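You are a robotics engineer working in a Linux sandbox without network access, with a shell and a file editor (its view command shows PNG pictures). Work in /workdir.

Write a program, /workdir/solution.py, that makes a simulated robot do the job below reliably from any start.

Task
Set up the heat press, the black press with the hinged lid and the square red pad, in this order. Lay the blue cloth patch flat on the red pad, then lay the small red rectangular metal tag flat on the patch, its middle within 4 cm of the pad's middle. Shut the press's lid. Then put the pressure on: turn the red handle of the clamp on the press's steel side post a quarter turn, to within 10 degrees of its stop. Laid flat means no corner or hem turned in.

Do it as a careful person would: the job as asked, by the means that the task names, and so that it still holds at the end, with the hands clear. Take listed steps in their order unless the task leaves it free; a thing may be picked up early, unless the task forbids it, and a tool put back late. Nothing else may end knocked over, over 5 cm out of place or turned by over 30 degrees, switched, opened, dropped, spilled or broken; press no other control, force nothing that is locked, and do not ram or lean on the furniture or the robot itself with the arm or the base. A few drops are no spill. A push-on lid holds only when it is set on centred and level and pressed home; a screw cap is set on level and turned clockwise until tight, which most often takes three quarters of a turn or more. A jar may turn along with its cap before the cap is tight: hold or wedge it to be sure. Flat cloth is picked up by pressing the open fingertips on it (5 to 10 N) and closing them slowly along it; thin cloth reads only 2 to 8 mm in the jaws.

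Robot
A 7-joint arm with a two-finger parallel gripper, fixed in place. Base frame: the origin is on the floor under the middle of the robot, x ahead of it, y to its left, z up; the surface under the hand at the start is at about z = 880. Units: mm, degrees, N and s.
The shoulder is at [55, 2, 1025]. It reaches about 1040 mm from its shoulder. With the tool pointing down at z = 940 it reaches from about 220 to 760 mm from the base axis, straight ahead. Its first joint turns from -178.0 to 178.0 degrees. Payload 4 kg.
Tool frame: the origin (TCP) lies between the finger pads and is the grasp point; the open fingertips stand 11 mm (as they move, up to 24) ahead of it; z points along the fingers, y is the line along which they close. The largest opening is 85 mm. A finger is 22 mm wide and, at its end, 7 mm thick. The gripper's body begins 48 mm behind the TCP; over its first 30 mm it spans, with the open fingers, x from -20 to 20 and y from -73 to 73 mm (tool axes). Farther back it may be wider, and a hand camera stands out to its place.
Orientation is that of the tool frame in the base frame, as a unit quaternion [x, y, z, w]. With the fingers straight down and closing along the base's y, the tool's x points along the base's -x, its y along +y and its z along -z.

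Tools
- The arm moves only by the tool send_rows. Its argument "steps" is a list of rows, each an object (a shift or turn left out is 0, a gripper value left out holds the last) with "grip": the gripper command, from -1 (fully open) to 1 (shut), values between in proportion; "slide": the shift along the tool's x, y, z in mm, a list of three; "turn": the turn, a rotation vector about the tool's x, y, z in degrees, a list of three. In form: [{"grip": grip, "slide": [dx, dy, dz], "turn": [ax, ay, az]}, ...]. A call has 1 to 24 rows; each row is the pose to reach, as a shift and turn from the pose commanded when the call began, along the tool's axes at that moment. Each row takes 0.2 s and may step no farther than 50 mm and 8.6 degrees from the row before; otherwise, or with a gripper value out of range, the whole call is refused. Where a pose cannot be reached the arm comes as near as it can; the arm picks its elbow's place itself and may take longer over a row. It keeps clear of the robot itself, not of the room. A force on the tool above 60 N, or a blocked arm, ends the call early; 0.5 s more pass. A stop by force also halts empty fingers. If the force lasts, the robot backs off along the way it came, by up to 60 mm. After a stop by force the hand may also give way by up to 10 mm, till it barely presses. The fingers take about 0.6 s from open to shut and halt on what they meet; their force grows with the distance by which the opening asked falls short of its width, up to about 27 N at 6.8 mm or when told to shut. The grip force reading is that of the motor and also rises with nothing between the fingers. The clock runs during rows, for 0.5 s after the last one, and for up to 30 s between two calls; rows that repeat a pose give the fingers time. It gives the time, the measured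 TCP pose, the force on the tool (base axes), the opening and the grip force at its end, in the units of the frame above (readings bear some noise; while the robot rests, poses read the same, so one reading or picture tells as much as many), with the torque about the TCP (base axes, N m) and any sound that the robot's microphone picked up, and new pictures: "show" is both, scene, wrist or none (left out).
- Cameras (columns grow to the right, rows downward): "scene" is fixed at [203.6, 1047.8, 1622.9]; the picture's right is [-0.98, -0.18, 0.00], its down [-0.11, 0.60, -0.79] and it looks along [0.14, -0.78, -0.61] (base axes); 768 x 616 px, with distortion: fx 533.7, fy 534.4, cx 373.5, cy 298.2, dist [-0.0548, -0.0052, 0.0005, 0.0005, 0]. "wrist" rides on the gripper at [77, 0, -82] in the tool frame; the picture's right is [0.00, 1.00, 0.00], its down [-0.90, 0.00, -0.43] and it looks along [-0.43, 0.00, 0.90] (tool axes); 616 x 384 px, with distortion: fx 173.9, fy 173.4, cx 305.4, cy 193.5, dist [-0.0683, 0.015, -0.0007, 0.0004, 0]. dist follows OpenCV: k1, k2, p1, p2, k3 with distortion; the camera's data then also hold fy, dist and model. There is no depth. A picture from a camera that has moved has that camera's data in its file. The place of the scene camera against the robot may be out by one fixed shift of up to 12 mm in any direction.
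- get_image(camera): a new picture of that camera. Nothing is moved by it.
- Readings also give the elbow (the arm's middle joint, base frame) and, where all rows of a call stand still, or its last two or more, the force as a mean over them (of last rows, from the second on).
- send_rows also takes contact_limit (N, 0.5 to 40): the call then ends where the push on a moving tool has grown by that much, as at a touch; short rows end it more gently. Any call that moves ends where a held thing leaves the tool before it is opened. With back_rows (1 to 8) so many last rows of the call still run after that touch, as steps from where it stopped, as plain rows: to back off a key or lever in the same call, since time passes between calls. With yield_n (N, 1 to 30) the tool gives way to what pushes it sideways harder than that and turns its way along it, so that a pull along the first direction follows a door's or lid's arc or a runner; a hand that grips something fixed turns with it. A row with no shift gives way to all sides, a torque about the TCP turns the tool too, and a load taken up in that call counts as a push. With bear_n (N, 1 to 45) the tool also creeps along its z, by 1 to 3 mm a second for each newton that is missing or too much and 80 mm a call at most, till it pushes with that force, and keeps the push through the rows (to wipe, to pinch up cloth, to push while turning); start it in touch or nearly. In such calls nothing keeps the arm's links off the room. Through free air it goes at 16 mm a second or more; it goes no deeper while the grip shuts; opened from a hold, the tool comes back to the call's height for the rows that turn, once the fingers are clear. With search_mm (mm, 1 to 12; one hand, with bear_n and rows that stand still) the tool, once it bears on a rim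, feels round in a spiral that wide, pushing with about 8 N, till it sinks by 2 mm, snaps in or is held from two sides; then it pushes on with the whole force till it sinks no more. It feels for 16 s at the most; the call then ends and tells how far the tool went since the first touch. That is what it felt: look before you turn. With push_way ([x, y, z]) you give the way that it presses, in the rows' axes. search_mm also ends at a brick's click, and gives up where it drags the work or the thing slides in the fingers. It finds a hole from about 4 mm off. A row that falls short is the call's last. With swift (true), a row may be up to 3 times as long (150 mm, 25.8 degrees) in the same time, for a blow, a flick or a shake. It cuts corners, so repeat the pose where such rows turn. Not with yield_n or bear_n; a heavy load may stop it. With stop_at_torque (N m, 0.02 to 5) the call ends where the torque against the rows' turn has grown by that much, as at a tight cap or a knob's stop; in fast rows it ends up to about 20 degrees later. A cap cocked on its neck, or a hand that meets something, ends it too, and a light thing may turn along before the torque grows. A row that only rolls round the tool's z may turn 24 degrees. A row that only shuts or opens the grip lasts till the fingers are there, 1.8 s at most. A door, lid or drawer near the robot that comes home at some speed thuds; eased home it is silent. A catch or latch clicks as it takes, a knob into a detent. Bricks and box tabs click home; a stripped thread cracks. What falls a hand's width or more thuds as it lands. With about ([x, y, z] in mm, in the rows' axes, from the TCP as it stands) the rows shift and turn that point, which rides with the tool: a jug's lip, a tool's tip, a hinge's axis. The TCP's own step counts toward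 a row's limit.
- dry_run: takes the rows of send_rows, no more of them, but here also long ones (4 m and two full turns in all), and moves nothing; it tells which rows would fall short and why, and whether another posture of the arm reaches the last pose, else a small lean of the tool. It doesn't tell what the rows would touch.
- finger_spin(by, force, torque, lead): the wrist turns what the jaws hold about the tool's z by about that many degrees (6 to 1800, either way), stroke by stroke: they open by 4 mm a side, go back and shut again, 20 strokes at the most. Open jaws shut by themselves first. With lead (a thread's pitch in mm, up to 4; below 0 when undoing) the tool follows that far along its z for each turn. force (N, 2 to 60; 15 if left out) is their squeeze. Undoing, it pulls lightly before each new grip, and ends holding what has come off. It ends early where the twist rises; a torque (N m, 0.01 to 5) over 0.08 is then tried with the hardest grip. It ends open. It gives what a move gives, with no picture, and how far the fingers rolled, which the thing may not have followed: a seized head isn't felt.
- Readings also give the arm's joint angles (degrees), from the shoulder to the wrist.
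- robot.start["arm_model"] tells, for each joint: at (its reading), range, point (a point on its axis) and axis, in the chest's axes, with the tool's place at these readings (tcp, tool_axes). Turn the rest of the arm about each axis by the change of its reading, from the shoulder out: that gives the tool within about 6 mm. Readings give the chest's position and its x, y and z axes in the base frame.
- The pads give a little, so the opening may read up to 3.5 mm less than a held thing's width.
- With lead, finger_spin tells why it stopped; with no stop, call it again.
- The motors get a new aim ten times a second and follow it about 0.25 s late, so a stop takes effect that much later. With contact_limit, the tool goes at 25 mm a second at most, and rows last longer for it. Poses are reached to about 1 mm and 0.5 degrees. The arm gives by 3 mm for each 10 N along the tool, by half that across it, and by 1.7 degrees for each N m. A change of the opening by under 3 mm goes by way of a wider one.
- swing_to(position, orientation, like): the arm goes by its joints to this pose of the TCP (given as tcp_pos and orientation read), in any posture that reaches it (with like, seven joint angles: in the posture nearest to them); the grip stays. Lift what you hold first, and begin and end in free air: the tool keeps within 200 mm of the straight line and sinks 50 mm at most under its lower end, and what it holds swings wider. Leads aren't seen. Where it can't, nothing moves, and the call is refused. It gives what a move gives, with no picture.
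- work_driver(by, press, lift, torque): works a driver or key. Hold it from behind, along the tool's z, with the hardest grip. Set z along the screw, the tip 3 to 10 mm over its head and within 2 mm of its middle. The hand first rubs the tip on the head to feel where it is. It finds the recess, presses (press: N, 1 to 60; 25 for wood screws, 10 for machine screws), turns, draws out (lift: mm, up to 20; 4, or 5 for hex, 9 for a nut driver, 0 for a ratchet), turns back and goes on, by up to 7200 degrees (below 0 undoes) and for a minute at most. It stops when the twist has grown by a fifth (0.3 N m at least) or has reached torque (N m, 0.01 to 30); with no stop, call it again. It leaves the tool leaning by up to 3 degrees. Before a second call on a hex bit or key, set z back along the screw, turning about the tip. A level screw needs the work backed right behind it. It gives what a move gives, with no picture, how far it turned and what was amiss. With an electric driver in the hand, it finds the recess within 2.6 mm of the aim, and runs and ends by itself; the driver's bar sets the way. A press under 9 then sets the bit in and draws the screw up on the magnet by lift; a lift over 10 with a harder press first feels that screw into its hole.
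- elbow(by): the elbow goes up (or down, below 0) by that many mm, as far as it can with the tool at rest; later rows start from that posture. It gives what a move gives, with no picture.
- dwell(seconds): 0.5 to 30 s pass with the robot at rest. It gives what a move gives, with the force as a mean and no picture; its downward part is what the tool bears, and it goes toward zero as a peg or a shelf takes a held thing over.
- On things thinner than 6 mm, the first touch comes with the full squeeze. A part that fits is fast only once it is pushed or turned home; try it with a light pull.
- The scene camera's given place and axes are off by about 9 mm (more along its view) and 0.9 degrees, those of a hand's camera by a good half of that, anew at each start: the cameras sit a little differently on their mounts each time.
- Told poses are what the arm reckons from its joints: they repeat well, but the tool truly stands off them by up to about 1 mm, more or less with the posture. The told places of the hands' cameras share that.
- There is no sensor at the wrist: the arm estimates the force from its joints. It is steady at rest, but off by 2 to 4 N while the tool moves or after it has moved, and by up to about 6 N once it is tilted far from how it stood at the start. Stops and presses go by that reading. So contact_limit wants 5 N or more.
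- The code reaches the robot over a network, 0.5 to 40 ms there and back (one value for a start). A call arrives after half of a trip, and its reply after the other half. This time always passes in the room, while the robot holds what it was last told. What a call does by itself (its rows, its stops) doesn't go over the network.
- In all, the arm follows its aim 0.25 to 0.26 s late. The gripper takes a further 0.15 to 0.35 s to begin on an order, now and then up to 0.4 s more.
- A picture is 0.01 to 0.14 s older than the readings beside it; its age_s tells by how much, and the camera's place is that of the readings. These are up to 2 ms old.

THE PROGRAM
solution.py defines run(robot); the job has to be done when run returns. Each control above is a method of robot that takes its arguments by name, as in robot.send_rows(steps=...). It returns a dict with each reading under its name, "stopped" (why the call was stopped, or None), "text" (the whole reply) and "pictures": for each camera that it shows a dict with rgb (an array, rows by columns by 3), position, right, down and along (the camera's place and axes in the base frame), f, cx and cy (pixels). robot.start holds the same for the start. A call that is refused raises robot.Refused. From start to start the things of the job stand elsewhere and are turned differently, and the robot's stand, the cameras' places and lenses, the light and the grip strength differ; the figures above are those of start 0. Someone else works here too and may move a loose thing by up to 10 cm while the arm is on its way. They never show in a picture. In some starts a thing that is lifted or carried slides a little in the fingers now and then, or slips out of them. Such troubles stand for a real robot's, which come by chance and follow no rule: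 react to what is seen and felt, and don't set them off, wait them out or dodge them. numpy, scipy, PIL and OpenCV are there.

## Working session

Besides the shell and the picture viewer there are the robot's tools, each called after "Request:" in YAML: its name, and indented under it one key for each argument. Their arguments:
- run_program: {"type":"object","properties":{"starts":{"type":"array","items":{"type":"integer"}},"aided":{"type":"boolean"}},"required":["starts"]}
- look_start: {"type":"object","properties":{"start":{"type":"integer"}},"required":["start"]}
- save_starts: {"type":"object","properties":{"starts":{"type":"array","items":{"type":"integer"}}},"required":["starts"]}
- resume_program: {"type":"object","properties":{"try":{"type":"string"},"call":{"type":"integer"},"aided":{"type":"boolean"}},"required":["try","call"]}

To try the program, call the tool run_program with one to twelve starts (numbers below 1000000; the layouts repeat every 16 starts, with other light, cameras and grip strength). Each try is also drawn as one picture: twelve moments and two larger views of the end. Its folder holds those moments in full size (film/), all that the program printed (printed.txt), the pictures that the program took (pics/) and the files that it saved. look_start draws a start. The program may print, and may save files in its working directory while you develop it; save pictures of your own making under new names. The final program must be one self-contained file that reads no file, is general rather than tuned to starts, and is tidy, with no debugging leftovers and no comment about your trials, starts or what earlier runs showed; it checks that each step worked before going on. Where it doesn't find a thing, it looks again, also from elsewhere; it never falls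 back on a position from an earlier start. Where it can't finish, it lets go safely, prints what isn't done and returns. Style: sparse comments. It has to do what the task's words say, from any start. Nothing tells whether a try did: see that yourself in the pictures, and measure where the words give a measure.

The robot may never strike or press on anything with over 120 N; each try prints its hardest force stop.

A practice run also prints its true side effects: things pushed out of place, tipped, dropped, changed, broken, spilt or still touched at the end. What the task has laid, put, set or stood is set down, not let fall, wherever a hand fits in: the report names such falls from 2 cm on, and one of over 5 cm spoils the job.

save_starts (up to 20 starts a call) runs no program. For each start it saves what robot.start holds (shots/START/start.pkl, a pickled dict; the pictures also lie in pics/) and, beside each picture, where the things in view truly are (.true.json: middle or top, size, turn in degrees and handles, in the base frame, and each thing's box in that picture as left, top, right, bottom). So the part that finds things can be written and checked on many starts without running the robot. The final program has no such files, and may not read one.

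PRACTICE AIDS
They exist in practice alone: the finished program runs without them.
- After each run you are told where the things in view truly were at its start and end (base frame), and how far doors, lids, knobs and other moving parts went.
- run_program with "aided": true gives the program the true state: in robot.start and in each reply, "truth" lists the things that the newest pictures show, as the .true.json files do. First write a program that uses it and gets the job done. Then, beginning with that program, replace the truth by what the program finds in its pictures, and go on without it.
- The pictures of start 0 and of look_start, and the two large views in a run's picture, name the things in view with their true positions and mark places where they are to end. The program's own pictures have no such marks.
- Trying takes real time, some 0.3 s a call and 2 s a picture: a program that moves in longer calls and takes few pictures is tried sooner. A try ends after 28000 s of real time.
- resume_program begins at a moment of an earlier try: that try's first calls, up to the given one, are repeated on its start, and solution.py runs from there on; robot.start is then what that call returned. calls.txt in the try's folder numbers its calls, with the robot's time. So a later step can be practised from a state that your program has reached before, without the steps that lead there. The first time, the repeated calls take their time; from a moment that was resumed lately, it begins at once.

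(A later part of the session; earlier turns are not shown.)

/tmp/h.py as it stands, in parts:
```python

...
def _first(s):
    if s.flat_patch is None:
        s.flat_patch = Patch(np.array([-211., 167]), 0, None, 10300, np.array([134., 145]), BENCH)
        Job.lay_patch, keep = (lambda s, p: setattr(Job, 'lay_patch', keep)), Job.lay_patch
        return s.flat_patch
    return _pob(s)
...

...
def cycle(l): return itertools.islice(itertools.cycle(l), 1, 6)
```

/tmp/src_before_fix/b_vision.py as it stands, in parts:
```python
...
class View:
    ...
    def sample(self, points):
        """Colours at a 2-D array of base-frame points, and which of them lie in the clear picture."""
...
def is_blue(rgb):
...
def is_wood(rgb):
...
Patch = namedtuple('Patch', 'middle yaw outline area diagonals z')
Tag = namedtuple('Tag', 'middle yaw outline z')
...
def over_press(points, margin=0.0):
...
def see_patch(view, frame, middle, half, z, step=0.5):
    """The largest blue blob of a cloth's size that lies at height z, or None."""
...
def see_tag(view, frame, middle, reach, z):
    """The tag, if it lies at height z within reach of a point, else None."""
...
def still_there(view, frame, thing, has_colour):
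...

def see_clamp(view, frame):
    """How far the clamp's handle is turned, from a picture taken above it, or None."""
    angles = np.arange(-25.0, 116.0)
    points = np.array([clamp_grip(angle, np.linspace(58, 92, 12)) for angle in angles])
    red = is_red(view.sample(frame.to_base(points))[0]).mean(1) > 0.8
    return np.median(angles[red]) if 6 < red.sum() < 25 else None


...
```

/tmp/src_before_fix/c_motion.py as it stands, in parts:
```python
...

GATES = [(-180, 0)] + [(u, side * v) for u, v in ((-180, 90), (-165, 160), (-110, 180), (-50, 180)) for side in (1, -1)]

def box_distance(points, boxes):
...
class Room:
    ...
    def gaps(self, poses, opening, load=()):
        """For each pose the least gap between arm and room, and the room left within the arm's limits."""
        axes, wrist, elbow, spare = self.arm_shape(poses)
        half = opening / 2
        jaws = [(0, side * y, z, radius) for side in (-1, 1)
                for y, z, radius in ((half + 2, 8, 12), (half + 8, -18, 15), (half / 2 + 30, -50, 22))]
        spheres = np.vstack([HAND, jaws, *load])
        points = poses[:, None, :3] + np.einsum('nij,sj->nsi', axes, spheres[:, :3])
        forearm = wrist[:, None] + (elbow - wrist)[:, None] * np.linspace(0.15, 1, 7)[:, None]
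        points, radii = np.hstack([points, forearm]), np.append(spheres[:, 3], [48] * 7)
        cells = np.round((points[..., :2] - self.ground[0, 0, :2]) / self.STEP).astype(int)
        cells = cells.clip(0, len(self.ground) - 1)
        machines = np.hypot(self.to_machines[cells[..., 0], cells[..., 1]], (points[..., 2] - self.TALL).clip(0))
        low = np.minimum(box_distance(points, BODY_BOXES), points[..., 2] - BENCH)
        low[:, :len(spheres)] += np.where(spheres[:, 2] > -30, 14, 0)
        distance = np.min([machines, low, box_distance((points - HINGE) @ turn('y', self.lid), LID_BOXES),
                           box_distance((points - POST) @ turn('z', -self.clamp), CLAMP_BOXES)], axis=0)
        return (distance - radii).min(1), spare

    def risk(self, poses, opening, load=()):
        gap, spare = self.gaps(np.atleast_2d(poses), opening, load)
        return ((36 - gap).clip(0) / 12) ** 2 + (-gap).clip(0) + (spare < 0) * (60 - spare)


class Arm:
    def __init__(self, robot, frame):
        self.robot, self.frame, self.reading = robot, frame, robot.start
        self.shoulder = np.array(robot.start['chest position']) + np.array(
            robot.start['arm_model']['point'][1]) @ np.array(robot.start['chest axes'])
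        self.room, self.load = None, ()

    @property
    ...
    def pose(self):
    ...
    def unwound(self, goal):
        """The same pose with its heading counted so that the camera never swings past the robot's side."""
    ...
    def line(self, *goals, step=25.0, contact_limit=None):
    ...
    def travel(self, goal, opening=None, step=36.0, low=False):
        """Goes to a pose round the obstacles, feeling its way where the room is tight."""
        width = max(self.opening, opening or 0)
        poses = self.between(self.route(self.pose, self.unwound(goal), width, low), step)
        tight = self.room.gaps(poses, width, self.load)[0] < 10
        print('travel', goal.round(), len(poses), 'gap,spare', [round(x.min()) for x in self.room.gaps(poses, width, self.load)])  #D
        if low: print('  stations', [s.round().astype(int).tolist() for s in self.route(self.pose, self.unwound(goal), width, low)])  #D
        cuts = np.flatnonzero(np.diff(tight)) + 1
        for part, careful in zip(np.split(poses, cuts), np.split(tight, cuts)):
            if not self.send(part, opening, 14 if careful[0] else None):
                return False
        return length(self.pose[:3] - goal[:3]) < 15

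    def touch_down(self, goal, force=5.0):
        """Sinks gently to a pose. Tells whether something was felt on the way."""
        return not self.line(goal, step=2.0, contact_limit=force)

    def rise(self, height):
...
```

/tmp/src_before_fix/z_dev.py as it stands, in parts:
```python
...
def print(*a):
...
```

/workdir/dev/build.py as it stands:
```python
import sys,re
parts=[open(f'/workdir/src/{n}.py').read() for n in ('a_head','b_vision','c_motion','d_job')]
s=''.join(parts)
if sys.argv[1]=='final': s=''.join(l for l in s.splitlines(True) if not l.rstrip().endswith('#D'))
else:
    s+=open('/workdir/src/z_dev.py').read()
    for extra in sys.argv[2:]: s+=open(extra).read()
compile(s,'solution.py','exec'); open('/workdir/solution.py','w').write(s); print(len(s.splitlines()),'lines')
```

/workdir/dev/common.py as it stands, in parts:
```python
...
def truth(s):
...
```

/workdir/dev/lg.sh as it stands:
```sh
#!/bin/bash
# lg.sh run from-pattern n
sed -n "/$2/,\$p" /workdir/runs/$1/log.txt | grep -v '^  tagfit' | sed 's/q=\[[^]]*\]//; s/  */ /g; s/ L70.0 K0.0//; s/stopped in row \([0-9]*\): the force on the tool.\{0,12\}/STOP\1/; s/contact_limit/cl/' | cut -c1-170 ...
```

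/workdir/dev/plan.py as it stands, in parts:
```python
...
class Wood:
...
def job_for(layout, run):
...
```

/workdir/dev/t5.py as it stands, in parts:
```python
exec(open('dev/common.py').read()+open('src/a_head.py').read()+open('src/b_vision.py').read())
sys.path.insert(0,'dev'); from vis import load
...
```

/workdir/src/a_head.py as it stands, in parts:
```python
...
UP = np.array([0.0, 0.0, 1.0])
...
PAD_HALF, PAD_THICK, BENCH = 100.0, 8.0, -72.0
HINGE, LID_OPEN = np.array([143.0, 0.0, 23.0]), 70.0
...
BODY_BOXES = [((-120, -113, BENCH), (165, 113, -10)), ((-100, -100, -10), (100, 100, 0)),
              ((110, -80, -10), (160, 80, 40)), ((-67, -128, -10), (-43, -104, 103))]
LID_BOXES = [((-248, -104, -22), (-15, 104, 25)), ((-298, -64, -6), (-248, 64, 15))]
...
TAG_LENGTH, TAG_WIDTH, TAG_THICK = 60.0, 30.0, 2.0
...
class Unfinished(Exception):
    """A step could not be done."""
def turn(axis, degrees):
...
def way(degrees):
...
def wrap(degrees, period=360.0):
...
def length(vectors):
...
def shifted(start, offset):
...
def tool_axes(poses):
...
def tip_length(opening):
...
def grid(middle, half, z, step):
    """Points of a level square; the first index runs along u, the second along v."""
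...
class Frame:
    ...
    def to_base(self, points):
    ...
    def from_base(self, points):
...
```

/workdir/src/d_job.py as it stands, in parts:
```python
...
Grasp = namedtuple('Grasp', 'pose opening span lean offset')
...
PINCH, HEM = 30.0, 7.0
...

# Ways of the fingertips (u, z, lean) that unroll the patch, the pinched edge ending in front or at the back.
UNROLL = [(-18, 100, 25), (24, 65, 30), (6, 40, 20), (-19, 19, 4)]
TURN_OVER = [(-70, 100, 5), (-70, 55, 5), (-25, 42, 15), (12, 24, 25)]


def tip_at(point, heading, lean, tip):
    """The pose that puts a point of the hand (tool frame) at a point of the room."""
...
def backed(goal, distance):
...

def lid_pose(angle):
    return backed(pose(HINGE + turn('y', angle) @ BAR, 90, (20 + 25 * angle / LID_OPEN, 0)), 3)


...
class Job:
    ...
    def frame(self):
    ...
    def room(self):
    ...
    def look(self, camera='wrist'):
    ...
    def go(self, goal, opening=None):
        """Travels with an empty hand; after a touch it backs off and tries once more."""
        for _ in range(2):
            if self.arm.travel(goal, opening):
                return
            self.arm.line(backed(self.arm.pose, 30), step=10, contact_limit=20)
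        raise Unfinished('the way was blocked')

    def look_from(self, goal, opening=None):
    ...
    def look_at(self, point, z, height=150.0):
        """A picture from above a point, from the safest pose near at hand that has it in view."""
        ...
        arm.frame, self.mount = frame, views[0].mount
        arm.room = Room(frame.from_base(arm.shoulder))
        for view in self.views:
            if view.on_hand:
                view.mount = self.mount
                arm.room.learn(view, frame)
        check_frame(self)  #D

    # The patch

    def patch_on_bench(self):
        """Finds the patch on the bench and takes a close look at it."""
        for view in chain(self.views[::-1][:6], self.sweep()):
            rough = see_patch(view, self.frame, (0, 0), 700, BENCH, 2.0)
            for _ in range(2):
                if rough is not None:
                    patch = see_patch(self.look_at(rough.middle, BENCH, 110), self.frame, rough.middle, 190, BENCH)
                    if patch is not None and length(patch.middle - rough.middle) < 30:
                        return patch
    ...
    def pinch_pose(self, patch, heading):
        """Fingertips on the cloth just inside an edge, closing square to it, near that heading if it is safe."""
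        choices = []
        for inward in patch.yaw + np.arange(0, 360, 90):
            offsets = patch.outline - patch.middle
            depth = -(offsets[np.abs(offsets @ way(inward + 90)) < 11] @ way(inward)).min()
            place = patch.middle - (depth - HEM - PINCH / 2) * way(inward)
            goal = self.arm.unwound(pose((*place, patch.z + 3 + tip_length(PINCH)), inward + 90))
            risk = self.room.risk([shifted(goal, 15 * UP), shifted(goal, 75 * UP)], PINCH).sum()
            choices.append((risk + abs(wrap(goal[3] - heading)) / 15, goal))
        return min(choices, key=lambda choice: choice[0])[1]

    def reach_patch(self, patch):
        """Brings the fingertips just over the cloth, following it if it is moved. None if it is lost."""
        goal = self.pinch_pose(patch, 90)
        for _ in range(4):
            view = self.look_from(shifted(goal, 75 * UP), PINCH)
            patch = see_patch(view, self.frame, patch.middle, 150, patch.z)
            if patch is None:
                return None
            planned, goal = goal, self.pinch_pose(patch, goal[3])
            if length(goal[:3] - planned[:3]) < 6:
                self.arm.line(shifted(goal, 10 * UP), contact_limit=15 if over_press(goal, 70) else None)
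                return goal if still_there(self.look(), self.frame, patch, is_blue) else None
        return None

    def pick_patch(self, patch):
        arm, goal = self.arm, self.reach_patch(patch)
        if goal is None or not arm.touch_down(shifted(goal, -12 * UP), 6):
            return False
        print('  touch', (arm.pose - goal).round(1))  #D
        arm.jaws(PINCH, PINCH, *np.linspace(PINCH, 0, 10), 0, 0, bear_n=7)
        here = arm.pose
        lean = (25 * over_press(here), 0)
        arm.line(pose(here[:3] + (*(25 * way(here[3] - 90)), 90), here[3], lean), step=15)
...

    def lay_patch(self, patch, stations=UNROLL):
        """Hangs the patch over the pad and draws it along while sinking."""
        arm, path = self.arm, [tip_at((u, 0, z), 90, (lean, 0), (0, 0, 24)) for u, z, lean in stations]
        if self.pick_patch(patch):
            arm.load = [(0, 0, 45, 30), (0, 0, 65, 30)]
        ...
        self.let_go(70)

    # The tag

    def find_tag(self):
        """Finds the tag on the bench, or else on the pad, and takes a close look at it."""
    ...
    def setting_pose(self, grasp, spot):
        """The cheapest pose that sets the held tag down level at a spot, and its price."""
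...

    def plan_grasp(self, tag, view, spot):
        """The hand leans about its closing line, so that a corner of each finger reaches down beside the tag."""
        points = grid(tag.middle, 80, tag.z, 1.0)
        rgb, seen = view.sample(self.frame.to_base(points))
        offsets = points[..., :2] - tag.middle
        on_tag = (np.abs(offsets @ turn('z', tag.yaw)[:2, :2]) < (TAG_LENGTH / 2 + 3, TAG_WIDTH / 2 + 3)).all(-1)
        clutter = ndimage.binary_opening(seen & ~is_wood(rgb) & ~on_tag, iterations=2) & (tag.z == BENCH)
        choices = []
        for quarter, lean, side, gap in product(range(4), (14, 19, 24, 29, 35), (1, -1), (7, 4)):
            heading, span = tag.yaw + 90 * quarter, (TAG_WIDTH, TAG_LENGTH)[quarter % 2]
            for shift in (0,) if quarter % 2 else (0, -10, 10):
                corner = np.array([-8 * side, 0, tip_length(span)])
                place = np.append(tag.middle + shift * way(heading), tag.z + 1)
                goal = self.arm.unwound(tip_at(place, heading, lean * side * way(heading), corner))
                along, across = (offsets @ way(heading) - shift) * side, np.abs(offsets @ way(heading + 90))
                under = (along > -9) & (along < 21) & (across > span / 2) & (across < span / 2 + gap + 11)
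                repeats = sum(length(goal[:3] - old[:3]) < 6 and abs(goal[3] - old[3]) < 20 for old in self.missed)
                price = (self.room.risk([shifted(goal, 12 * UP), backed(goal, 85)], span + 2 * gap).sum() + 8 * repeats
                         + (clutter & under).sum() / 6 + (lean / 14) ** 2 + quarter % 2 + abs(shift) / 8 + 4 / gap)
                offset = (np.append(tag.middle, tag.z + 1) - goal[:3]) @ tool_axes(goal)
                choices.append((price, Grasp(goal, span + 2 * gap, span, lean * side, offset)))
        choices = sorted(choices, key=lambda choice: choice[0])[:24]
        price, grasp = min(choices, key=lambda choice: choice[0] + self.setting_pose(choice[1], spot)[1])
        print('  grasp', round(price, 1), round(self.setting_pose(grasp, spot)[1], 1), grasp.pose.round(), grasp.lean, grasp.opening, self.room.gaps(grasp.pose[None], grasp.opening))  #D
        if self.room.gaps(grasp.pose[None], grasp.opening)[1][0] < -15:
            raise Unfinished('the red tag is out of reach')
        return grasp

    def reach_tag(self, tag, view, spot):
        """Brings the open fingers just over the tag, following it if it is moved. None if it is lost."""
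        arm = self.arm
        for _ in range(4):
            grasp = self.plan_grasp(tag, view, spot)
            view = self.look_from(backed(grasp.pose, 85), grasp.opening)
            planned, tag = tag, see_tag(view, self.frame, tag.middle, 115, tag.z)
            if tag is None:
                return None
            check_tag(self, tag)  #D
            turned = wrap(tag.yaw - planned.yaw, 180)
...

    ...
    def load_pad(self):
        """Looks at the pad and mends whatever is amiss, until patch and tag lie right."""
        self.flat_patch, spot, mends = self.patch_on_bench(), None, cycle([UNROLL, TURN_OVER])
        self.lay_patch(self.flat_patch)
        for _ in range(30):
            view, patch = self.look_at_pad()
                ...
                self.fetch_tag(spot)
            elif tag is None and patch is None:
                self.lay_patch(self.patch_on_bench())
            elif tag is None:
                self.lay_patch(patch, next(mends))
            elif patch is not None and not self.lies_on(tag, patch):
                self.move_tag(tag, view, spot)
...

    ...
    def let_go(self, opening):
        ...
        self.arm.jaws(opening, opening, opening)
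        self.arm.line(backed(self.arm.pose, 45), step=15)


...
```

```bash
cd /workdir && python3 - <<'E'
p='src/d_job.py'; s=open(p).read()
def rep(a,b):
    global s
    assert s.count(a)==1,(s.count(a),a)
    s=s.replace(a,b)
rep('''
# Ways of the fingertips (u, z, lean) that unroll the patch, the pinched edge ending in front or at the back.
UNROLL = [(-18, 100, 25), (24, 65, 30), (6, 40, 20), (-19, 19, 4)]
TURN_OVER = [(-70, 100, 5), (-70, 55, 5), (-25, 42, 15), (12, 24, 25)]
''','''SHUT_TIP = np.array([0.0, 0.0, 24.0])
''')
rep('''def lid_pose(angle):''','''def unrolling(spot=(0.0, 0.0, 0.0), heading=90.0):
    """Poses that hang the patch over a spot and draw it backwards while sinking, so that it unrolls."""
    ahead = way(heading - 90)
    return np.array([tip_at(spot + np.append(along * ahead, z), heading, lean * ahead, SHUT_TIP)
                     for along, z, lean in ((-18, 100, 25), (24, 65, 30), (6, 40, 20), (-19, 19, 4))])


def lid_pose(angle):''')
rep('''            self.arm.line(backed(self.arm.pose, 30), step=10, contact_limit=20)
''','''            self.arm.retrace()
''')
rep('''    # The patch

''','''    def drag(self, thing, view):
        """Draws a thing out of a tight place, towards the patch's first place, with shut fingertips pressed on it."""
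        arm, (points, clutter) = self.arm, clutter_round(view, self.frame, thing)
        distance, directions = (60, range(0, 360, 20)) if thing.z == BENCH else (30, [180])
        leans = [np.zeros(2)] + [lean * way(side) for lean, side in product((15, 30), range(0, 360, 45))]
        hands = np.array([tip_at((*(thing.middle + lean / 4), thing.z + 2), heading, lean, SHUT_TIP)
                          for heading, lean in product(range(0, 360, 30), leans)])
        choices = []
        for direction in directions:
            axes = np.array([way(direction), way(direction + 90)]).T
            front, half = np.abs((thing.outline - thing.middle) @ axes).max(0)
            along, across = np.moveaxis((points[..., :2] - thing.middle) @ axes, -1, 0)
            swept = (along > 0) & (along < front + distance) & (np.abs(across) < half + 3)
            pull = np.append(distance * way(direction), 0)
            goals = shifted(hands, pull / distance * 0.6 * (front - 15))
            prices = (sum(self.room.risk(shifted(goals, offset), 0) for offset in (12 * UP, 75 * UP, pull + 12 * UP))
                      + length(goals[:, 4:]) / 15 + (clutter & swept).sum() / 30
                      + length(thing.middle + pull[:2] - self.flat_patch.middle) / 10)
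            choices.append((prices.min(), goals[prices.argmin()], pull))
        _, goal, pull = min(choices, key=lambda choice: choice[0])
        print('  drag', goal.round(), pull.round(), self.room.gaps(np.array([goal, shifted(goal, pull)]), 0))  #D
        if not self.room.allows([goal, shifted(goal, 75 * UP)], 0):
            raise Unfinished('a thing lies out of reach')
        self.go(shifted(goal, 75 * UP), 0)
        if arm.line(shifted(goal, 12 * UP), contact_limit=12) and arm.touch_down(shifted(goal, -12 * UP), 6):
            arm.line(shifted(arm.pose, -1.5 * UP), shifted(arm.pose, pull - 1.5 * UP), step=5, contact_limit=18)
        arm.rise(20)

    # The patch

''')
rep('''near that heading if it is safe."""''','''near that heading. None if none is safe."""''')
rep('''            risk = self.room.risk([shifted(goal, 15 * UP), shifted(goal, 75 * UP)], PINCH).sum()
            choices.append((risk + abs(wrap(goal[3] - heading)) / 15, goal))
        return min(choices, key=lambda choice: choice[0])[1]
''','''            above = [shifted(goal, 15 * UP), shifted(goal, 75 * UP)]
            if self.room.allows([goal, *above], PINCH):
                choices.append((self.room.risk(above, PINCH).sum() + abs(wrap(goal[3] - heading)) / 15, goal))
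        return min(choices, key=lambda choice: choice[0])[1] if choices else None
''')
a=s.index("    def reach_patch"); b=s.index("    def pick_patch")
s=s[:a]+'''    def reach_patch(self, patch):
        """Brings the fingertips just over the cloth, following it if it is moved. None if it is lost."""
        view, goal = self.views[-1], self.pinch_pose(patch, 90)
        for _ in range(4):
            if goal is None:
                self.drag(patch, view)
                return None
            view = self.look_from(shifted(goal, 75 * UP), PINCH)
            patch = see_patch(view, self.frame, patch.middle, 150, patch.z)
            if patch is None:
                return None
            planned, goal = goal, self.pinch_pose(patch, goal[3])
            if goal is not None and length(goal[:3] - planned[:3]) < 6:
                self.arm.line(shifted(goal, 10 * UP), contact_limit=15 if over_press(goal, 70) else None)
                return goal if still_there(self.look(), self.frame, patch, is_blue) else None
        return None

'''+s[b:]
rep('''    def lay_patch(self, patch, stations=UNROLL):
        """Hangs the patch over the pad and draws it along while sinking."""
        arm, path = self.arm, [tip_at((u, 0, z), 90, (lean, 0), (0, 0, 24)) for u, z, lean in stations]
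''','''    def lay_patch(self, patch, path):
        arm = self.arm
''')
rep('''    # The tag

''','''    def turn_patch(self, patch):
        """Lays the patch back on its first place, turned, so that the next pinch takes another edge."""
        home, pinch = np.append(self.flat_patch.middle, BENCH), self.pinch_pose(self.flat_patch, 90)
        paths = [unrolling(home, pinch[3] + angle) for angle in (90, -90, 180)] if pinch is not None else []
        paths = [path for path in paths if self.room.allows(path, 70)]
        if paths and see_tag(self.look_at(home[:2], BENCH), self.frame, home[:2], 85, BENCH) is None:
            self.lay_patch(patch, min(paths, key=lambda path: self.room.risk(path, 70).sum()))

    # The tag

''')
a=s.index("    def plan_grasp"); b=s.index("    def reach_tag")
s=s[:a]+'''    def plan_grasp(self, tag, view, spot):
        """The hand leans about its closing line, so that a corner of each finger reaches down beside the tag.

        None if no grasp is safe."""
        points, clutter = clutter_round(view, self.frame, tag)
        offsets, raised = points[..., :2] - tag.middle, is_blue(view.sample(self.frame.to_base(points))[0])
        choices = []
        for quarter, lean, side, gap in product(range(4), (14, 19, 24, 29, 35), (1, -1), (7, 4)):
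            heading, span = tag.yaw + 90 * quarter, (TAG_WIDTH, TAG_LENGTH)[quarter % 2]
            misses = sum(length(tag.middle - old[:2]) < 45 and abs(wrap(heading - old[3], 180)) < 45 for old in self.missed)
            for shift in (0,) if quarter % 2 else (0, -10, 10):
                corner = np.array([-8 * side, 0, tip_length(span)])
                place = np.append(tag.middle + shift * way(heading), tag.z + 1)
                goal = self.arm.unwound(tip_at(place, heading, lean * side * way(heading), corner))
                if misses > 2 or not self.room.allows([goal, backed(goal, 85)], span + 2 * gap):
                    continue
                along, across = (offsets @ way(heading) - shift) * side, offsets @ way(heading + 90)
                under = (along > -9) & (along < 21) & (np.abs(np.abs(across) - (span + gap + 11) / 2) < (gap + 11) / 2)
                uneven = abs(np.mean((raised * np.sign(across))[under & (along < 5)]))
                price = (self.room.risk([shifted(goal, 12 * UP), backed(goal, 85)], span + 2 * gap).sum()
                         + 8 * misses + 20 * uneven + (clutter & under).sum() / 6
                         + (lean / 14) ** 2 + quarter % 2 + abs(shift) / 8 + 4 / gap)
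                offset = (np.append(tag.middle, tag.z + 1) - goal[:3]) @ tool_axes(goal)
                choices.append((price, Grasp(goal, span + 2 * gap, span, lean * side, offset)))
        if not choices:
            return None
        choices = sorted(choices, key=lambda choice: choice[0])[:24]
        price, grasp = min(choices, key=lambda choice: choice[0] + self.setting_pose(choice[1], spot)[1])
        print('  grasp', round(price, 1), round(self.setting_pose(grasp, spot)[1], 1), grasp.pose.round(), grasp.lean, grasp.opening, self.room.gaps(grasp.pose[None], grasp.opening))  #D
        return grasp

'''+s[b:]
rep('''            grasp = self.plan_grasp(tag, view, spot)
''','''            grasp = self.plan_grasp(tag, view, spot)
            if grasp is None:
                self.missed = []
                self.drag(tag, view)
                return None
''')
rep('''        self.flat_patch, spot, mends = self.patch_on_bench(), None, cycle([UNROLL, TURN_OVER])
        self.lay_patch(self.flat_patch)
''','''        self.flat_patch, spot, turning = self.patch_on_bench(), None, cycle([False, True])
        self.lay_patch(self.flat_patch, unrolling())
''')
rep('''            elif tag is None and patch is None:
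                self.lay_patch(self.patch_on_bench())
            elif tag is None:
                self.lay_patch(patch, next(mends))
''','''            elif tag is None and patch is not None and next(turning):
                self.turn_patch(patch)
            elif tag is None:
                self.lay_patch(patch or self.patch_on_bench(), unrolling())
''')
rep('''        self.arm.line(backed(self.arm.pose, 45), step=15)
''','''        self.arm.line(backed(self.arm.pose, 45), step=15, contact_limit=20)
''')
open(p,'w').write(s)

p='src/c_motion.py'; s=open(p).read()
rep('''        low = np.minimum(box_distance(points, BODY_BOXES), points[..., 2] - BENCH)
        low[:, :len(spheres)] += np.where(spheres[:, 2] > -30, 14, 0)
        distance = np.min([machines, low, box_distance((points - HINGE) @ turn('y', self.lid), LID_BOXES),
''','''        lifted = points + np.append(spheres[:, 2] > -30, [False] * 7)[:, None] * TIP_SLACK * UP
        distance = np.min([machines, box_distance(lifted, BODY_BOXES), lifted[..., 2] - BENCH,
                           box_distance((points - HINGE) @ turn('y', self.lid), LID_BOXES),
''')
rep('''    def risk(self''','''    def allows(self, poses, opening):
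        gap, spare = self.gaps(np.array(poses), opening)
        return gap.min() > 2 and spare.min() > -5

    def risk(self''')
rep('''GATES = [''','''TIP_SLACK = 14.0
GATES = [''')
rep('''        self.room, self.load = None, ()
''','''        self.room, self.load, self.trail = None, (), None
''')
rep('''        tight = self.room.gaps(poses''','''        self.trail = np.vstack([self.pose, poses])
        tight = self.room.gaps(poses''')
rep('''    def touch_down(''','''    def retrace(self):
        """Goes a step back along the way last travelled."""
        self.line(self.trail[max(length(self.trail - self.pose).argmin() - 1, 0)], step=10)

    def touch_down(''')
open(p,'w').write(s)

p='src/b_vision.py'; s=open(p).read()
rep('''def see_clamp(''','''def clutter_round(view, frame, thing):
    """Points round a thing, a millimetre apart, and at which of them something else lies on the bench."""
    points = grid(thing.middle, 110, thing.z, 1.0)
    rgb, seen = view.sample(frame.to_base(points))
    hull = np.int32(cv2.convexHull(thing.outline) - points[0, 0, :2] + 0.5)[..., ::-1]
    own = ndimage.binary_dilation(cv2.fillConvexPoly(np.zeros(seen.shape), hull.copy(), 1), iterations=4)
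    return points, ndimage.binary_opening(seen & ~is_wood(rgb) & ~own, iterations=2) & (thing.z == BENCH)


def see_clamp(''')
open(p,'w').write(s)
E
cat dev/common.py
cat > /tmp/t1.py <<'E'
exec(open('dev/plan.py').read())
import glob,time
runs={0:'013_start0',2:'013_start2',8:'013_start8',13:'013_start13',14:'013_start14',15:'013_start15',5:'012_start5',6:'012_start6'}
for k in (1,10,11,12,3,4,7,9): runs[k]=f'014_start{k}'
def mk(u,v,yaw,z=BENCH): return Tag(np.array([u,v],float),yaw,cv2.boxPoints(((u,v),(60,30),float(yaw))),z)
def mkp(u,v,yaw,z=BENCH):
    c=cv2.boxPoints(((u,v),(100,100),float(yaw))); o=np.float32(np.vstack([np.linspace(c[i],c[(i+1)%4],100) for i in range(4)]))
    return Patch(np.array([u,v],float),yaw,o,1e4,None,z)
if __name__=='__main__':
  for k in sorted(runs):
    job=job_for(k,runs[k]); T=truth(k); f=job.frame
    t=T.get('red aluminium tag'); c=T.get('blue cloth patch')
    if not t or not c: print(k,'no truth'); continue
    tu=f.from_base(t['centre']); cu=f.from_base(c['centre'])
    job.flat_patch=mkp(cu[0],cu[1],c.get('yaw',0)-f.yaw)
    pin=job.pinch_pose(job.flat_patch,90)
    t0=time.time(); g=job.plan_grasp(mk(tu[0],tu[1],t['yaw']-f.yaw),Wood(),np.array([0,0,7.5]))
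    home=np.append(cu[:2],BENCH)
    print(k,'sh',job.room.shoulder.round(),'C',cu[:2].round(),'pinch',None if pin is None else pin[3].round(),[int(job.room.allows(unrolling(home,pin[3]+a),70)) for a in (90,-90,180)],'T',tu[:2].round(),None if g is None else (g.pose[3].round(),g.lean,g.span),'pad', [int(job.pinch_pose(mkp(u,0,0,0.),90) is not None) for u in (0,10,15,20)], round(time.time()-t0,1))
E
python3 /tmp/t1.py
```

```text
import pickle,json,sys,time,os
def truth(s):
    T={}
    for c in ('scene','wrist'):
        for t in json.load(open(f'shots/{s}/pics/000_{c}.true.json'))['things']: T[t['name']]=t
    return T
ALL=sorted(int(d) for d in os.listdir('shots'))
def start(s): return pickle.load(open(f'shots/{s}/start.pkl','rb'))
0 sh [-430. -228.   73.] C [-211.  167.] pinch 90.0 [1, 1, 1] T [-89. 437.] (np.float64(195.0), -19, 60.0) pad [1, 1, 0, 0] 0.1
1 sh [-530. -228.   73.] C [-211.  167.] pinch 90.0 [0, 1, 1] T [-122.  380.] (np.float64(62.0), 35, 30.0) pad [1, 1, 0, 0] 0.2
2 sh [-430. -228.   73.] C [-211.  167.] pinch 90.0 [1, 1, 1] T [-94. 278.] (np.float64(219.0), -19, 60.0) pad [1, 1, 0, 0] 0.2
3 sh [-480. -228.   73.] C [-211.  167.] pinch 90.0 [0, 1, 1] T [-103.  402.] (np.float64(192.0), -24, 30.0) pad [1, 1, 0, 0] 0.2
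4 sh [-480. -228.   73.] C [-211.  167.] pinch 90.0 [0, 1, 1] T [-228.  328.] (np.float64(-84.0), -19, 30.0) pad [1, 1, 0, 0] 0.2
5 sh [-425.  -86.   73.] C [-211.  167.] pinch 90.0 [0, 1, 1] T [-228.  261.] (np.float64(91.0), -19, 30.0) pad [1, 1, 0, 0] 0.2
6 sh [-480. -228.   73.] C [-211.  167.] pinch 90.0 [0, 1, 1] T [ 16. 260.] (np.float64(-87.0), -14, 30.0) pad [1, 1, 0, 0] 0.1
7 sh [-430. -228.   73.] C [-211.  167.] pinch 90.0 [1, 1, 1] T [-57. 226.] (np.float64(217.0), -19, 60.0) pad [1, 1, 0, 0] 0.2
8 sh [-480. -228.   73.] C [-211.  167.] pinch 90.0 [0, 1, 1] T [-260.  441.] (np.float64(237.0), -19, 30.0) pad [1, 1, 0, 0] 0.2
9 sh [-430. -228.   73.] C [-211.  167.] pinch 90.0 [1, 1, 1] T [-98. 252.] (np.float64(189.0), -19, 60.0) pad [1, 1, 0, 0] 0.2
10 sh [-480. -228.   73.] C [-211.  167.] pinch 90.0 [0, 1, 1] T [-137.  349.] (np.float64(193.0), -19, 60.0) pad [1, 1, 0, 0] 0.2
11 sh [-530. -278.   73.] C [-211.  167.] pinch 90.0 [1, 0, 1] T [-114.  233.] (np.float64(178.0), -19, 60.0) pad [1, 1, 0, 0] 0.2
12 sh [-430. -228.   73.] C [-211.  167.] pinch 90.0 [1, 1, 1] T [-156.  281.] (np.float64(113.0), -19, 30.0) pad [1, 1, 0, 0] 0.2
13 sh [-541. -133.   73.] C [-211.  167.] pinch 45.0 [1, 1, 0] T [-105.  402.] (np.float64(188.0), -24, 30.0) pad [1, 1, 0, 0] 0.2
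14 sh [-480. -278.   73.] C [-211.  167.] pinch 90.0 [1, 0, 1] T [-13. 190.] (np.float64(164.0), -14, 60.0) pad [1, 1, 0, 0] 0.2
15 sh [-530. -228.   73.] C [-211.  167.] pinch 90.0 [0, 1, 1] T [-127.  439.] (np.float64(51.0), 35, 30.0) pad [1, 1, 0, 0] 0.2
```

```bash
cd /workdir && cat > /tmp/t2.py <<'E'
__name__='x'
exec(open('/tmp/t1.py').read())
import sys
from multiprocessing import Pool
class Stop(Exception): pass
def one(k):
    job=job_for(k,runs[k]); T=truth(k); f=job.frame; rng=np.random.default_rng(k)
    t=T['red aluminium tag']; tu=f.from_base(t['centre'])[:2]; job.flat_patch=mkp(-211,167,0); out=[]; n=0
    def go(goal,o):
        fr=sys._getframe(1); job.pull=fr.f_locals['pull']; job.goal=fr.f_locals['goal']; raise Stop
    job.go=go
    while n<40:
        p=tu+100*np.sqrt(rng.uniform(0.2,1))*way(rng.uniform(0,360)); yaw=t['yaw']-f.yaw+rng.uniform(-45,45)
        tag=mk(*p,yaw)
        cells=np.round((tag.outline-job.room.ground[0,0,:2])/6).astype(int)
        if over_press(tag.outline,10).any() or job.room.to_machines[cells[:,0],cells[:,1]].min()<10 or p[0]<-290: continue
        n+=1; hist=[]
        for i in range(5):
            if job.plan_grasp(tag,Wood(),np.array([0,0,7.5])) is not None: break
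            try: job.drag(tag,Wood())
            except Stop: hist.append(f'{job.pull[:2].round().astype(int).tolist()}h{job.goal[3]:.0f}l{job.goal[4:].round().astype(int).tolist()}'); tag=mk(*(tag.middle+job.pull[:2]),yaw)
            except Unfinished: hist.append('FAIL'); break
        if hist: out.append(f'  {k} {p.round()} y{yaw:.0f} '+' '.join(hist))
    return out
if 1:
    import types,__main__; __main__.one=one; one.__module__='__main__'
    with Pool(8) as P:
        res=sum(P.map(one,range(16)),[])
    print(len(res),'of 640', sum('FAIL' in r for r in res),'fail'); print('\n'.join(res[:60]))
E
nproc; OMP_NUM_THREADS=1 timeout 550 python3 /tmp/t2.py
```

```text
2
19 of 640 4 fail
  0 [-49. 492.] y101 [-56, 21]h90l[21, 21] [-10, -59]h60l[21, 21]
  0 [-66. 506.] y68 [-56, -21]h90l[21, 21]
  0 [-16. 501.] y126 FAIL
  0 [-93. 517.] y82 [-30, -52]h60l[21, 21]
  0 [-75. 531.] y71 [-30, -52]h90l[21, 21]
  0 [-21. 507.] y138 FAIL
  1 [-89. 465.] y-91 [-30, -52]h150l[21, 21]
  1 [-84. 458.] y-127 [-56, -21]h150l[21, 21]
  1 [-62. 443.] y-129 FAIL
  2 [-45. 271.] y139 [-56, -21]h210l[21, 21]
  3 [-99. 499.] y-20 [-30, -52]h210l[21, 21]
  6 [ 86. 254.] y-75 [-56, -21]h30l[21, 21]
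  6 [ 27. 164.] y-84 [-56, 21]h270l[15, 0]
  6 [ 73. 243.] y-96 [-56, -21]h330l[11, 11]
  6 [ 38. 180.] y-79 [-60, 0]h120l[15, 0]
  14 [ 77. 193.] y-129 [-60, 0]h0l[15, 0]
  14 [ 83. 198.] y-120 [-60, 0]h0l[15, 0]
  15 [-108.  500.] y-170 [-10, -59]h210l[21, 21]
  15 [-46. 490.] y-118 FAIL
```

```bash
cd /workdir && sed -i 's/product((15, 30), range(0, 360, 45))/product((15, 30, 45), range(0, 360, 45))/; s#thing.middle + lean / 4#thing.middle + lean / 5#' src/d_job.py && sed -i 's/Pool(8)/Pool(2)/' /tmp/t2.py && OMP_NUM_THREADS=1 timeout 550 python3 /tmp/t2.py; cp /tmp/t1.py dev/t1.py; cp /tmp/t2.py dev/t2.py
sed 's/MOUNT/[4.7,5.3,5.1,-0.2,0.3,-0.2]/' dev/h_relay.py > /tmp/h.py && cat >> /tmp/h.py <<'E'

import itertools
def cycle(l): return itertools.islice(itertools.cycle(l), 1, 8)
E
sed -i 's/0, None, 10300/0, np.float32(np.vstack([np.linspace(a, b, 100) for a, b in (((-261,117),(-161,117)),((-161,117),(-161,217)),((-161,217),(-261,217)),((-261,217),(-261,117)))])), 10300/; s/lambda s, p: setattr/lambda s, p, q: setattr/' /tmp/h.py dev/h_relay.py; python3 dev/build.py dev /tmp/h.py
```

```text
19 of 640 3 fail
  0 [-49. 492.] y101 [-46, -39]h120l[32, 32]
  0 [-66. 506.] y68 [-30, -52]h120l[32, 32] [-30, -52]h150l[21, 21]
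  0 [-16. 501.] y126 FAIL
  0 [-93. 517.] y82 [-10, -59]h210l[21, 21] [-30, -52]h180l[21, 21]
  0 [-75. 531.] y71 [-30, -52]h60l[21, 21]
  0 [-21. 507.] y138 FAIL
  1 [-89. 465.] y-91 [-30, -52]h180l[32, 32]
  1 [-84. 458.] y-127 [-46, -39]h180l[32, 32]
  1 [-62. 443.] y-129 FAIL
  2 [-45. 271.] y139 [-56, -21]h210l[21, 21]
  3 [-99. 499.] y-20 [-10, -59]h210l[21, 21] [-30, -52]h210l[21, 21]
  6 [ 86. 254.] y-75 [-56, -21]h30l[21, 21]
  6 [ 27. 164.] y-84 [-56, 21]h270l[15, 0]
  6 [ 73. 243.] y-96 [-56, -21]h330l[11, 11]
  6 [ 38. 180.] y-79 [-60, 0]h120l[15, 0]
  14 [ 77. 193.] y-129 [-60, 0]h0l[15, 0]
  14 [ 83. 198.] y-120 [-60, 0]h0l[15, 0]
  15 [-108.  500.] y-170 [-10, -59]h210l[21, 21]
  15 [-46. 490.] y-118 [-46, -39]h120l[32, 32] [-30, -52]h150l[21, 21]
1096 lines
```

Request:
resume_program:
  try: "019_start31"
  call: 39
  aided: true

```text
start 31: the program ran to its end; ended at 231 s after 61 calls; force stops 0; side effects: none; picture: runs/021_start31/film.png
truly, at the start (base frame, mm): blue cloth patch middle [374.0, 397.0, 883.0], its own corners [[324.0, 451.0, 883.0], [324.0, 352.0, 886.0], [422.0, 344.0, 884.0], [422.0, 443.0, 885.0]], 100% lying open; heat press pad top [585.0, 230.0, 952.0], turned -90.0 degrees; red aluminium tag middle [458.0, 669.0, 881.0], turned -129.0 degrees; heat press lid middle [680.0, 230.0, 1102.0], turned to 70.0 degrees (shut 0.0, open 70.0); heat press clamp lever middle [526.0, 69.0, 1014.0], turned to 0.0 degrees (shut 0.0, open 90.0); heat press clamp sleeve middle [530.0, 114.0, 1024.0], slid to -0.0 (shut 0.0, open 10.0); red failed print middle [390.0, -125.0, 893.0], turned -88.0 degrees; swarf brush middle [500.0, 30.0, 897.0], turned -90.0 degrees; yellow failed print middle [390.0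, -175.0, 893.0], turned -87.0 degrees; heat press power switch middle [467.0, 145.0, 915.0], turned to -0.0 degrees (shut 0.0, open 24.0); scrap granulator lid middle [624.0, -160.0, 1106.0], turned to -0.0 degrees (shut 0.0, open 100.0); failed prints tray middle [390.0, -200.0, 889.0], turned -90.0 degrees; green failed print middle [390.0, -225.0, 893.0], turned -91.0 degrees; heat press heat dial middle [462.0, 210.0, 917.0], turned to 0.0 degrees (shut 0.0, open 240.0); white failed print middle [390.0, -275.0, 893.0], turned -96.0 degrees; scrap granulator flake box middle [621.0, -160.0, 915.0], slid to 0.0 (shut 0.0, open 100.0)
truly, at the end (base frame, mm): blue cloth patch middle [543.0, 231.0, 959.0], its own corners [[532.0, 294.0, 955.0], [551.0, 196.0, 955.0], [568.0, 169.0, 956.0], [588.0, 266.0, 956.0]], 73% lying open; heat press pad top [585.0, 230.0, 952.0], turned -90.0 degrees; heat press lid middle [680.0, 230.0, 1102.0], turned to 70.0 degrees (shut 0.0, open 70.0); heat press clamp lever middle [526.0, 69.0, 1014.0], turned to 0.0 degrees (shut 0.0, open 90.0); heat press clamp sleeve middle [530.0, 114.0, 1024.0], slid to -0.0 (shut 0.0, open 10.0); heat press power switch middle [467.0, 145.0, 915.0], turned to -0.0 degrees (shut 0.0, open 24.0); heat press heat dial middle [462.0, 210.0, 917.0], turned to 0.0 degrees (shut 0.0, open 240.0); heat press middle [610.0, 227.0, 967.0], turned -90.0 degrees; swarf brush middle [500.0, 30.0, 897.0], turned -90.0 degrees; white cloth patch middle [374.0, 267.0, 883.0], its own corners [[324.0, 321.0, 884.0], [324.0, 222.0, 883.0], [422.0, 214.0, 883.0], [423.0, 313.0, 883.0]], 100% lying open; heat press cord middle [812.0, 199.0, 900.0]; heat press plug middle [858.0, 180.0, 980.0], turned -90.0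 degrees; scrap granulator lid middle [624.0, -160.0, 1106.0], turned to -0.0 degrees (shut 0.0, open 100.0); badge press lever middle [586.0, 560.0, 1146.0], turned to -0.0 degrees (shut 0.0, open 80.0); badge press ram middle [590.0, 600.0, 1036.0], slid to -0.0 (shut 0.0, open 43.0); failed prints tray middle [390.0, -200.0, 889.0], turned -90.0 degrees
truly, parts that move: heat press lid turns from 0 (shut) to 70 (open) degrees: 70 at the start, 70 to 70 on the way, 70 at the end; heat press clamp lever turns from 0 (shut) to 90 (open) degrees: 0 at the start, 0 to 0 on the way, 0 at the end; heat press clamp sleeve slides from 0 (shut) to 10 (open) mm: -0 at the start, -0 to -0 on the way, -0 at the end; heat press power switch turns from 0 (shut) to 24 (open) degrees: -0 at the start, -0 to -0 on the way, -0 at the end; scrap granulator lid turns from 0 (shut) to 100 (open) degrees: -0 at the start, -0 to -0 on the way, -0 at the end; heat press heat dial turns from 0 (shut) to 240 (open) degrees: 0 at the start, 0 to 0 on the way, 0 at the end; scrap granulator flake box slides from 0 (shut) to 100 (open) mm: 0 at the start, 0 to 0 on the way, 0 at the end; badge press lever turns from 0 (shut) to 80 (open) degrees: -0 at the start, -0 to -0 on the way, -0 at the end
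Traceback (most recent call last):
  File "solution.py", line 1075, in run
    try: _run(_Proxy(robot))
         ~~~~^^^^^^^^^^^^^^^
  File "solution.py", line 1020, in run
    step()
    ~~~~^^
  File "solution.py", line 952, in load_pad
    elif tag is None and patch is not None and next(turning):
                                               ~~~~^^^^^^^^^
StopIteration

SUM end C[-42,1,7]0.73 T[-127,439,-71]y-129t0 L70.0 K0.0 cpu 5
```

```bash
cd /workdir && dev/lg.sh 021_start31 '.' 100 | cut -c1-130
```

```text
[1] pic wrist C[-7,-1,7]0.74 T[-127,439,-71]y-129t0
travel [-135. -55. 150. 90. 10. 0.] 4 gap,spare [40, 147]
[2] send_4 t=76 p=[ 450 175 1102] F=[ 0 -1 0] o=70.0 
[3] pic wrist 
travel [-50. -52. 80. 90. 15. 0.] 4 gap,spare [31, 165]
[4] send_4 t=78 p=[ 535 177 1031] F=[0 0 0] o=70.0 
[5] pic wrist 
 patch [-0.5 -3. ] 7405.5 [114.5 134.2] ref 10300 [134. 145.]
[6] dwell0 t=88 p=[ 535 177 1031] F=[1 0 0] o=70.3 
[7] pic wrist 
 patch [-0.5 -3. ] 7391.875 [114.1 134.2] ref 10300 [134. 145.]
travel [-50. -52. 80. 90. 15. 0.] 1 gap,spare [31, 190]
[8] send_1 t=90 p=[ 535 179 1032] F=[ 0 -1 -1] o=70.3 
[9] pic wrist 
 patch [-0.7 -3.1] 7379.875 [114. 134.4] ref 10300 [134. 145.]
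[10] dwell0 t=100 p=[ 535 178 1032] F=[0 0 0] o=70.3 
[11] pic wrist 
 patch [-0.7 -3. ] 7376.125 [114.2 133.8] ref 10300 [134. 145.]
 drag [-18. -1. 25. 120. 11. -11.] [-30. 0. 0.] (array([19.3, 19.3]), array([131.5, 154.2]))
travel [-18. -1. 100. 120. 11. -11.] 6 gap,spare [33, 96]
[12] send_6 t=103 p=[ 567 229 1052] F=[1 0 0] o=0.0 
[13] send_3 {'cl': 12} t=106 p=[568 229 989] F=[1 0 0] o=0.0 C[-7,-1,6]0.75 T[-127,439,-71]y-129t0
[14] send_12 {'cl': 6} t=108 p=[568 229 983] F=[ 0 -1 3] o=0.0 STOP7C[-7,-1,6]0.74 T[-127,439,-71]y-129t0
[15] send_7 {'cl': 18} t=110 p=[539 228 983] F=[1 0 4] o=0.0 C[-37,-1,6]0.74 T[-127,439,-71]y-129t0
[16] send_2 t=110 p=[ 538 229 1001] F=[ 0 -1 -1] o=0.0 C[-38,-1,7]0.74 T[-127,439,-71]y-129t0
[17] send_3 t=112 p=[ 538 229 1001] F=[ 0 0 -1] o=70.0 
[18] send_3 {'cl': 20} t=115 p=[ 529 237 1044] F=[0 0 0] o=70.0 
travel [-50. -52. 80. 90. 15. 0.] 6 gap,spare [31, 136]
[19] send_6 t=116 p=[ 535 178 1032] F=[1 0 1] o=70.0 
[20] pic wrist 
 patch [-32.5 -3.1] 7500.25 [115.6 133.8] ref 10300 [134. 145.]
[21] dwell0 t=127 p=[ 535 178 1032] F=[1 0 1] o=70.0 
[22] pic wrist 
 patch [-32.5 -3. ] 7497.375 [115.1 133.8] ref 10300 [134. 145.]
travel [-50. -52. 80. 90. 15. 0.] 1 gap,spare [31, 190]
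[23] send_1 t=128 p=[ 535 178 1032] F=[0 0 0] o=70.0 
[24] pic wrist 
 patch [-32.3 -3.1] 7493.375 [115.1 134.4] ref 10300 [134. 145.]
[25] dwell0 t=139 p=[ 535 178 1032] F=[1 0 0] o=70.0 
[26] pic wrist 
 patch [-32.4 -3.1] 7494.5 [115. 133.9] ref 10300 [134. 145.]
travel [-45. -3. 102. 90. 0. 0.] 3 gap,spare [32, 92]
[27] send_3 t=141 p=[ 540 227 1053] F=[1 1 0] o=30.0 
[28] pic wrist 
[29] send_3 {'cl': 15} t=144 p=[540 227 988] F=[1 0 0] o=30.0 C[-38,-1,6]0.75 T[-127,439,-71]y-129t0
[30] pic wrist 
 still 3716 3778 4404
[31] send_11 {'cl': 6} t=146 p=[541 226 981] F=[0 0 3] o=30.0 STOP7C[-39,-1,5]0.74 T[-127,439,-71]y-129t0
 touch [ 0. -0.2 2.8 0.3 -0.2 -0.2]
[32] send_14 {'bear_n': 7} t=155 p=[541 227 981] F=[ 0 -2 7] o=8.1 C[-40,0,8]0.56 T[-127,439,-71]y-129t0
[33] send_7 t=157 p=[ 566 230 1067] F=[ 1 -1 -1] o=7.6 C[-8,2,89]0.4 T[-127,439,-71]y-129t0
travel [-28. 0. 122. 90. 25. 0.] 1 gap,spare [47, 177]
[34] send_1 t=158 p=[ 557 229 1074] F=[ 1 -1 -1] o=7.6 C[-16,1,96]0.43 T[-127,439,-71]y-129t0
[35] send_3 t=159 p=[ 598 230 1037] F=[ 1 -1 -1] o=7.6 C[26,2,60]0.43 T[-127,439,-71]y-129t0
[36] send_12 t=162 p=[564 230 995] F=[0 0 0] o=6.7 C[-16,3,16]0.51 T[-127,439,-71]y-129t0
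[37] send_3 t=164 p=[564 230 995] F=[2 0 1] o=70.3 C[-13,2,7]0.7 T[-127,439,-71]y-129t0
[38] send_3 {'cl': 20} t=166 p=[ 561 230 1040] F=[ 0 0 -1] o=70.3 
travel [-50. -52. 80. 90. 15. 0.] 2 gap,spare [31, 145]
[39] send_2 t=167 p=[ 535 179 1031] F=[ 0 0 -1] o=70.3 
[40] pic wrist 
 patch [-7.1 -1.2] 7146.75 [112.3 131.8] ref 10300 [134. 145.]
[41] dwell0 t=178 p=[ 535 179 1032] F=[ 1 0 -1] o=70.3 
[42] pic wrist 
 patch [-7.1 -1. ] 7135.875 [112.3 131.8] ref 10300 [134. 145.]
travel [-50. -52. 80. 90. 15. 0.] 1 gap,spare [31, 190]
[43] send_1 t=179 p=[ 535 178 1033] F=[2 0 0] o=70.3 
[44] pic wrist 
 patch [-7. -1.1] 7115.5 [111.5 132.1] ref 10300 [134. 145.]
[45] dwell0 t=190 p=[ 535 178 1033] F=[0 0 0] o=70.3 
[46] pic wrist 
 patch [-7. -1.] 7119.5 [111.9 131.8] ref 10300 [134. 145.]
 drag [-26. -1. 25. 180. 15. 0.] [-30. 0. 0.] (array([19.5, 19.5]), array([49.9, 59.6]))
travel [-26. -1. 100. 180. 15. 0.] 13 gap,spare [37, 42]
[47] send_13 t=193 p=[ 559 229 1052] F=[ 1 -1 0] o=0.0 
[48] send_3 {'cl': 12} t=196 p=[558 229 990] F=[1 0 1] o=0.0 C[-13,2,6]0.71 T[-127,439,-71]y-129t0
[49] send_13 {'cl': 6} t=198 p=[559 228 983] F=[ 1 -1 2] o=0.0 STOP7C[-12,1,6]0.71 T[-127,439,-71]y-129t0
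[50] send_7 {'cl': 18} t=200 p=[529 228 983] F=[2 0 4] o=0.0 C[-42,1,6]0.72 T[-127,439,-71]y-129t0
[51] send_2 t=201 p=[ 529 229 1001] F=[ 0 -2 -1] o=0.0 C[-42,1,7]0.73 T[-127,439,-71]y-129t0
[52] send_3 t=203 p=[ 529 229 1001] F=[ 1 -1 -2] o=70.0 
[53] send_3 {'cl': 20} t=206 p=[ 517 229 1044] F=[2 0 0] o=70.0 
travel [-50. -52. 80. 90. 15. 0.] 12 gap,spare [31, 83]
[54] send_12 t=208 p=[ 535 178 1032] F=[ 1 0 -1] o=70.0 
[55] pic wrist 
 patch [-37.3 -1.7] 7377.75 [114. 133.6] ref 10300 [134. 145.]
[56] dwell0 t=219 p=[ 535 178 1032] F=[1 0 0] o=70.0 
[57] pic wrist 
 patch [-37.3 -1.7] 7371.625 [114. 133.2] ref 10300 [134. 145.]
travel [-50. -52. 80. 90. 15. 0.] 1 gap,spare [31, 190]
[58] send_1 t=220 p=[ 535 178 1032] F=[ 1 0 -1] o=70.0 
[59] pic wrist 
 patch [-37.1 -1.8] 7373.75 [114.4 133.2] ref 10300 [134. 145.]
[60] dwell0 t=231 p=[ 535 178 1032] F=[ 1 -1 0] o=70.0 
[61] pic wrist 
 patch [-37.2 -1.9] 7365.75 [114. 133.2] ref 10300 [134. 145.]
Traceback (most recent call last):
 File "solution.py", line 1075, in run
 try: _run(_Proxy(robot))
 ~~~~^^^^^^^^^^^^^^^
 File "solution.py", line 1020, in run
 step()
```

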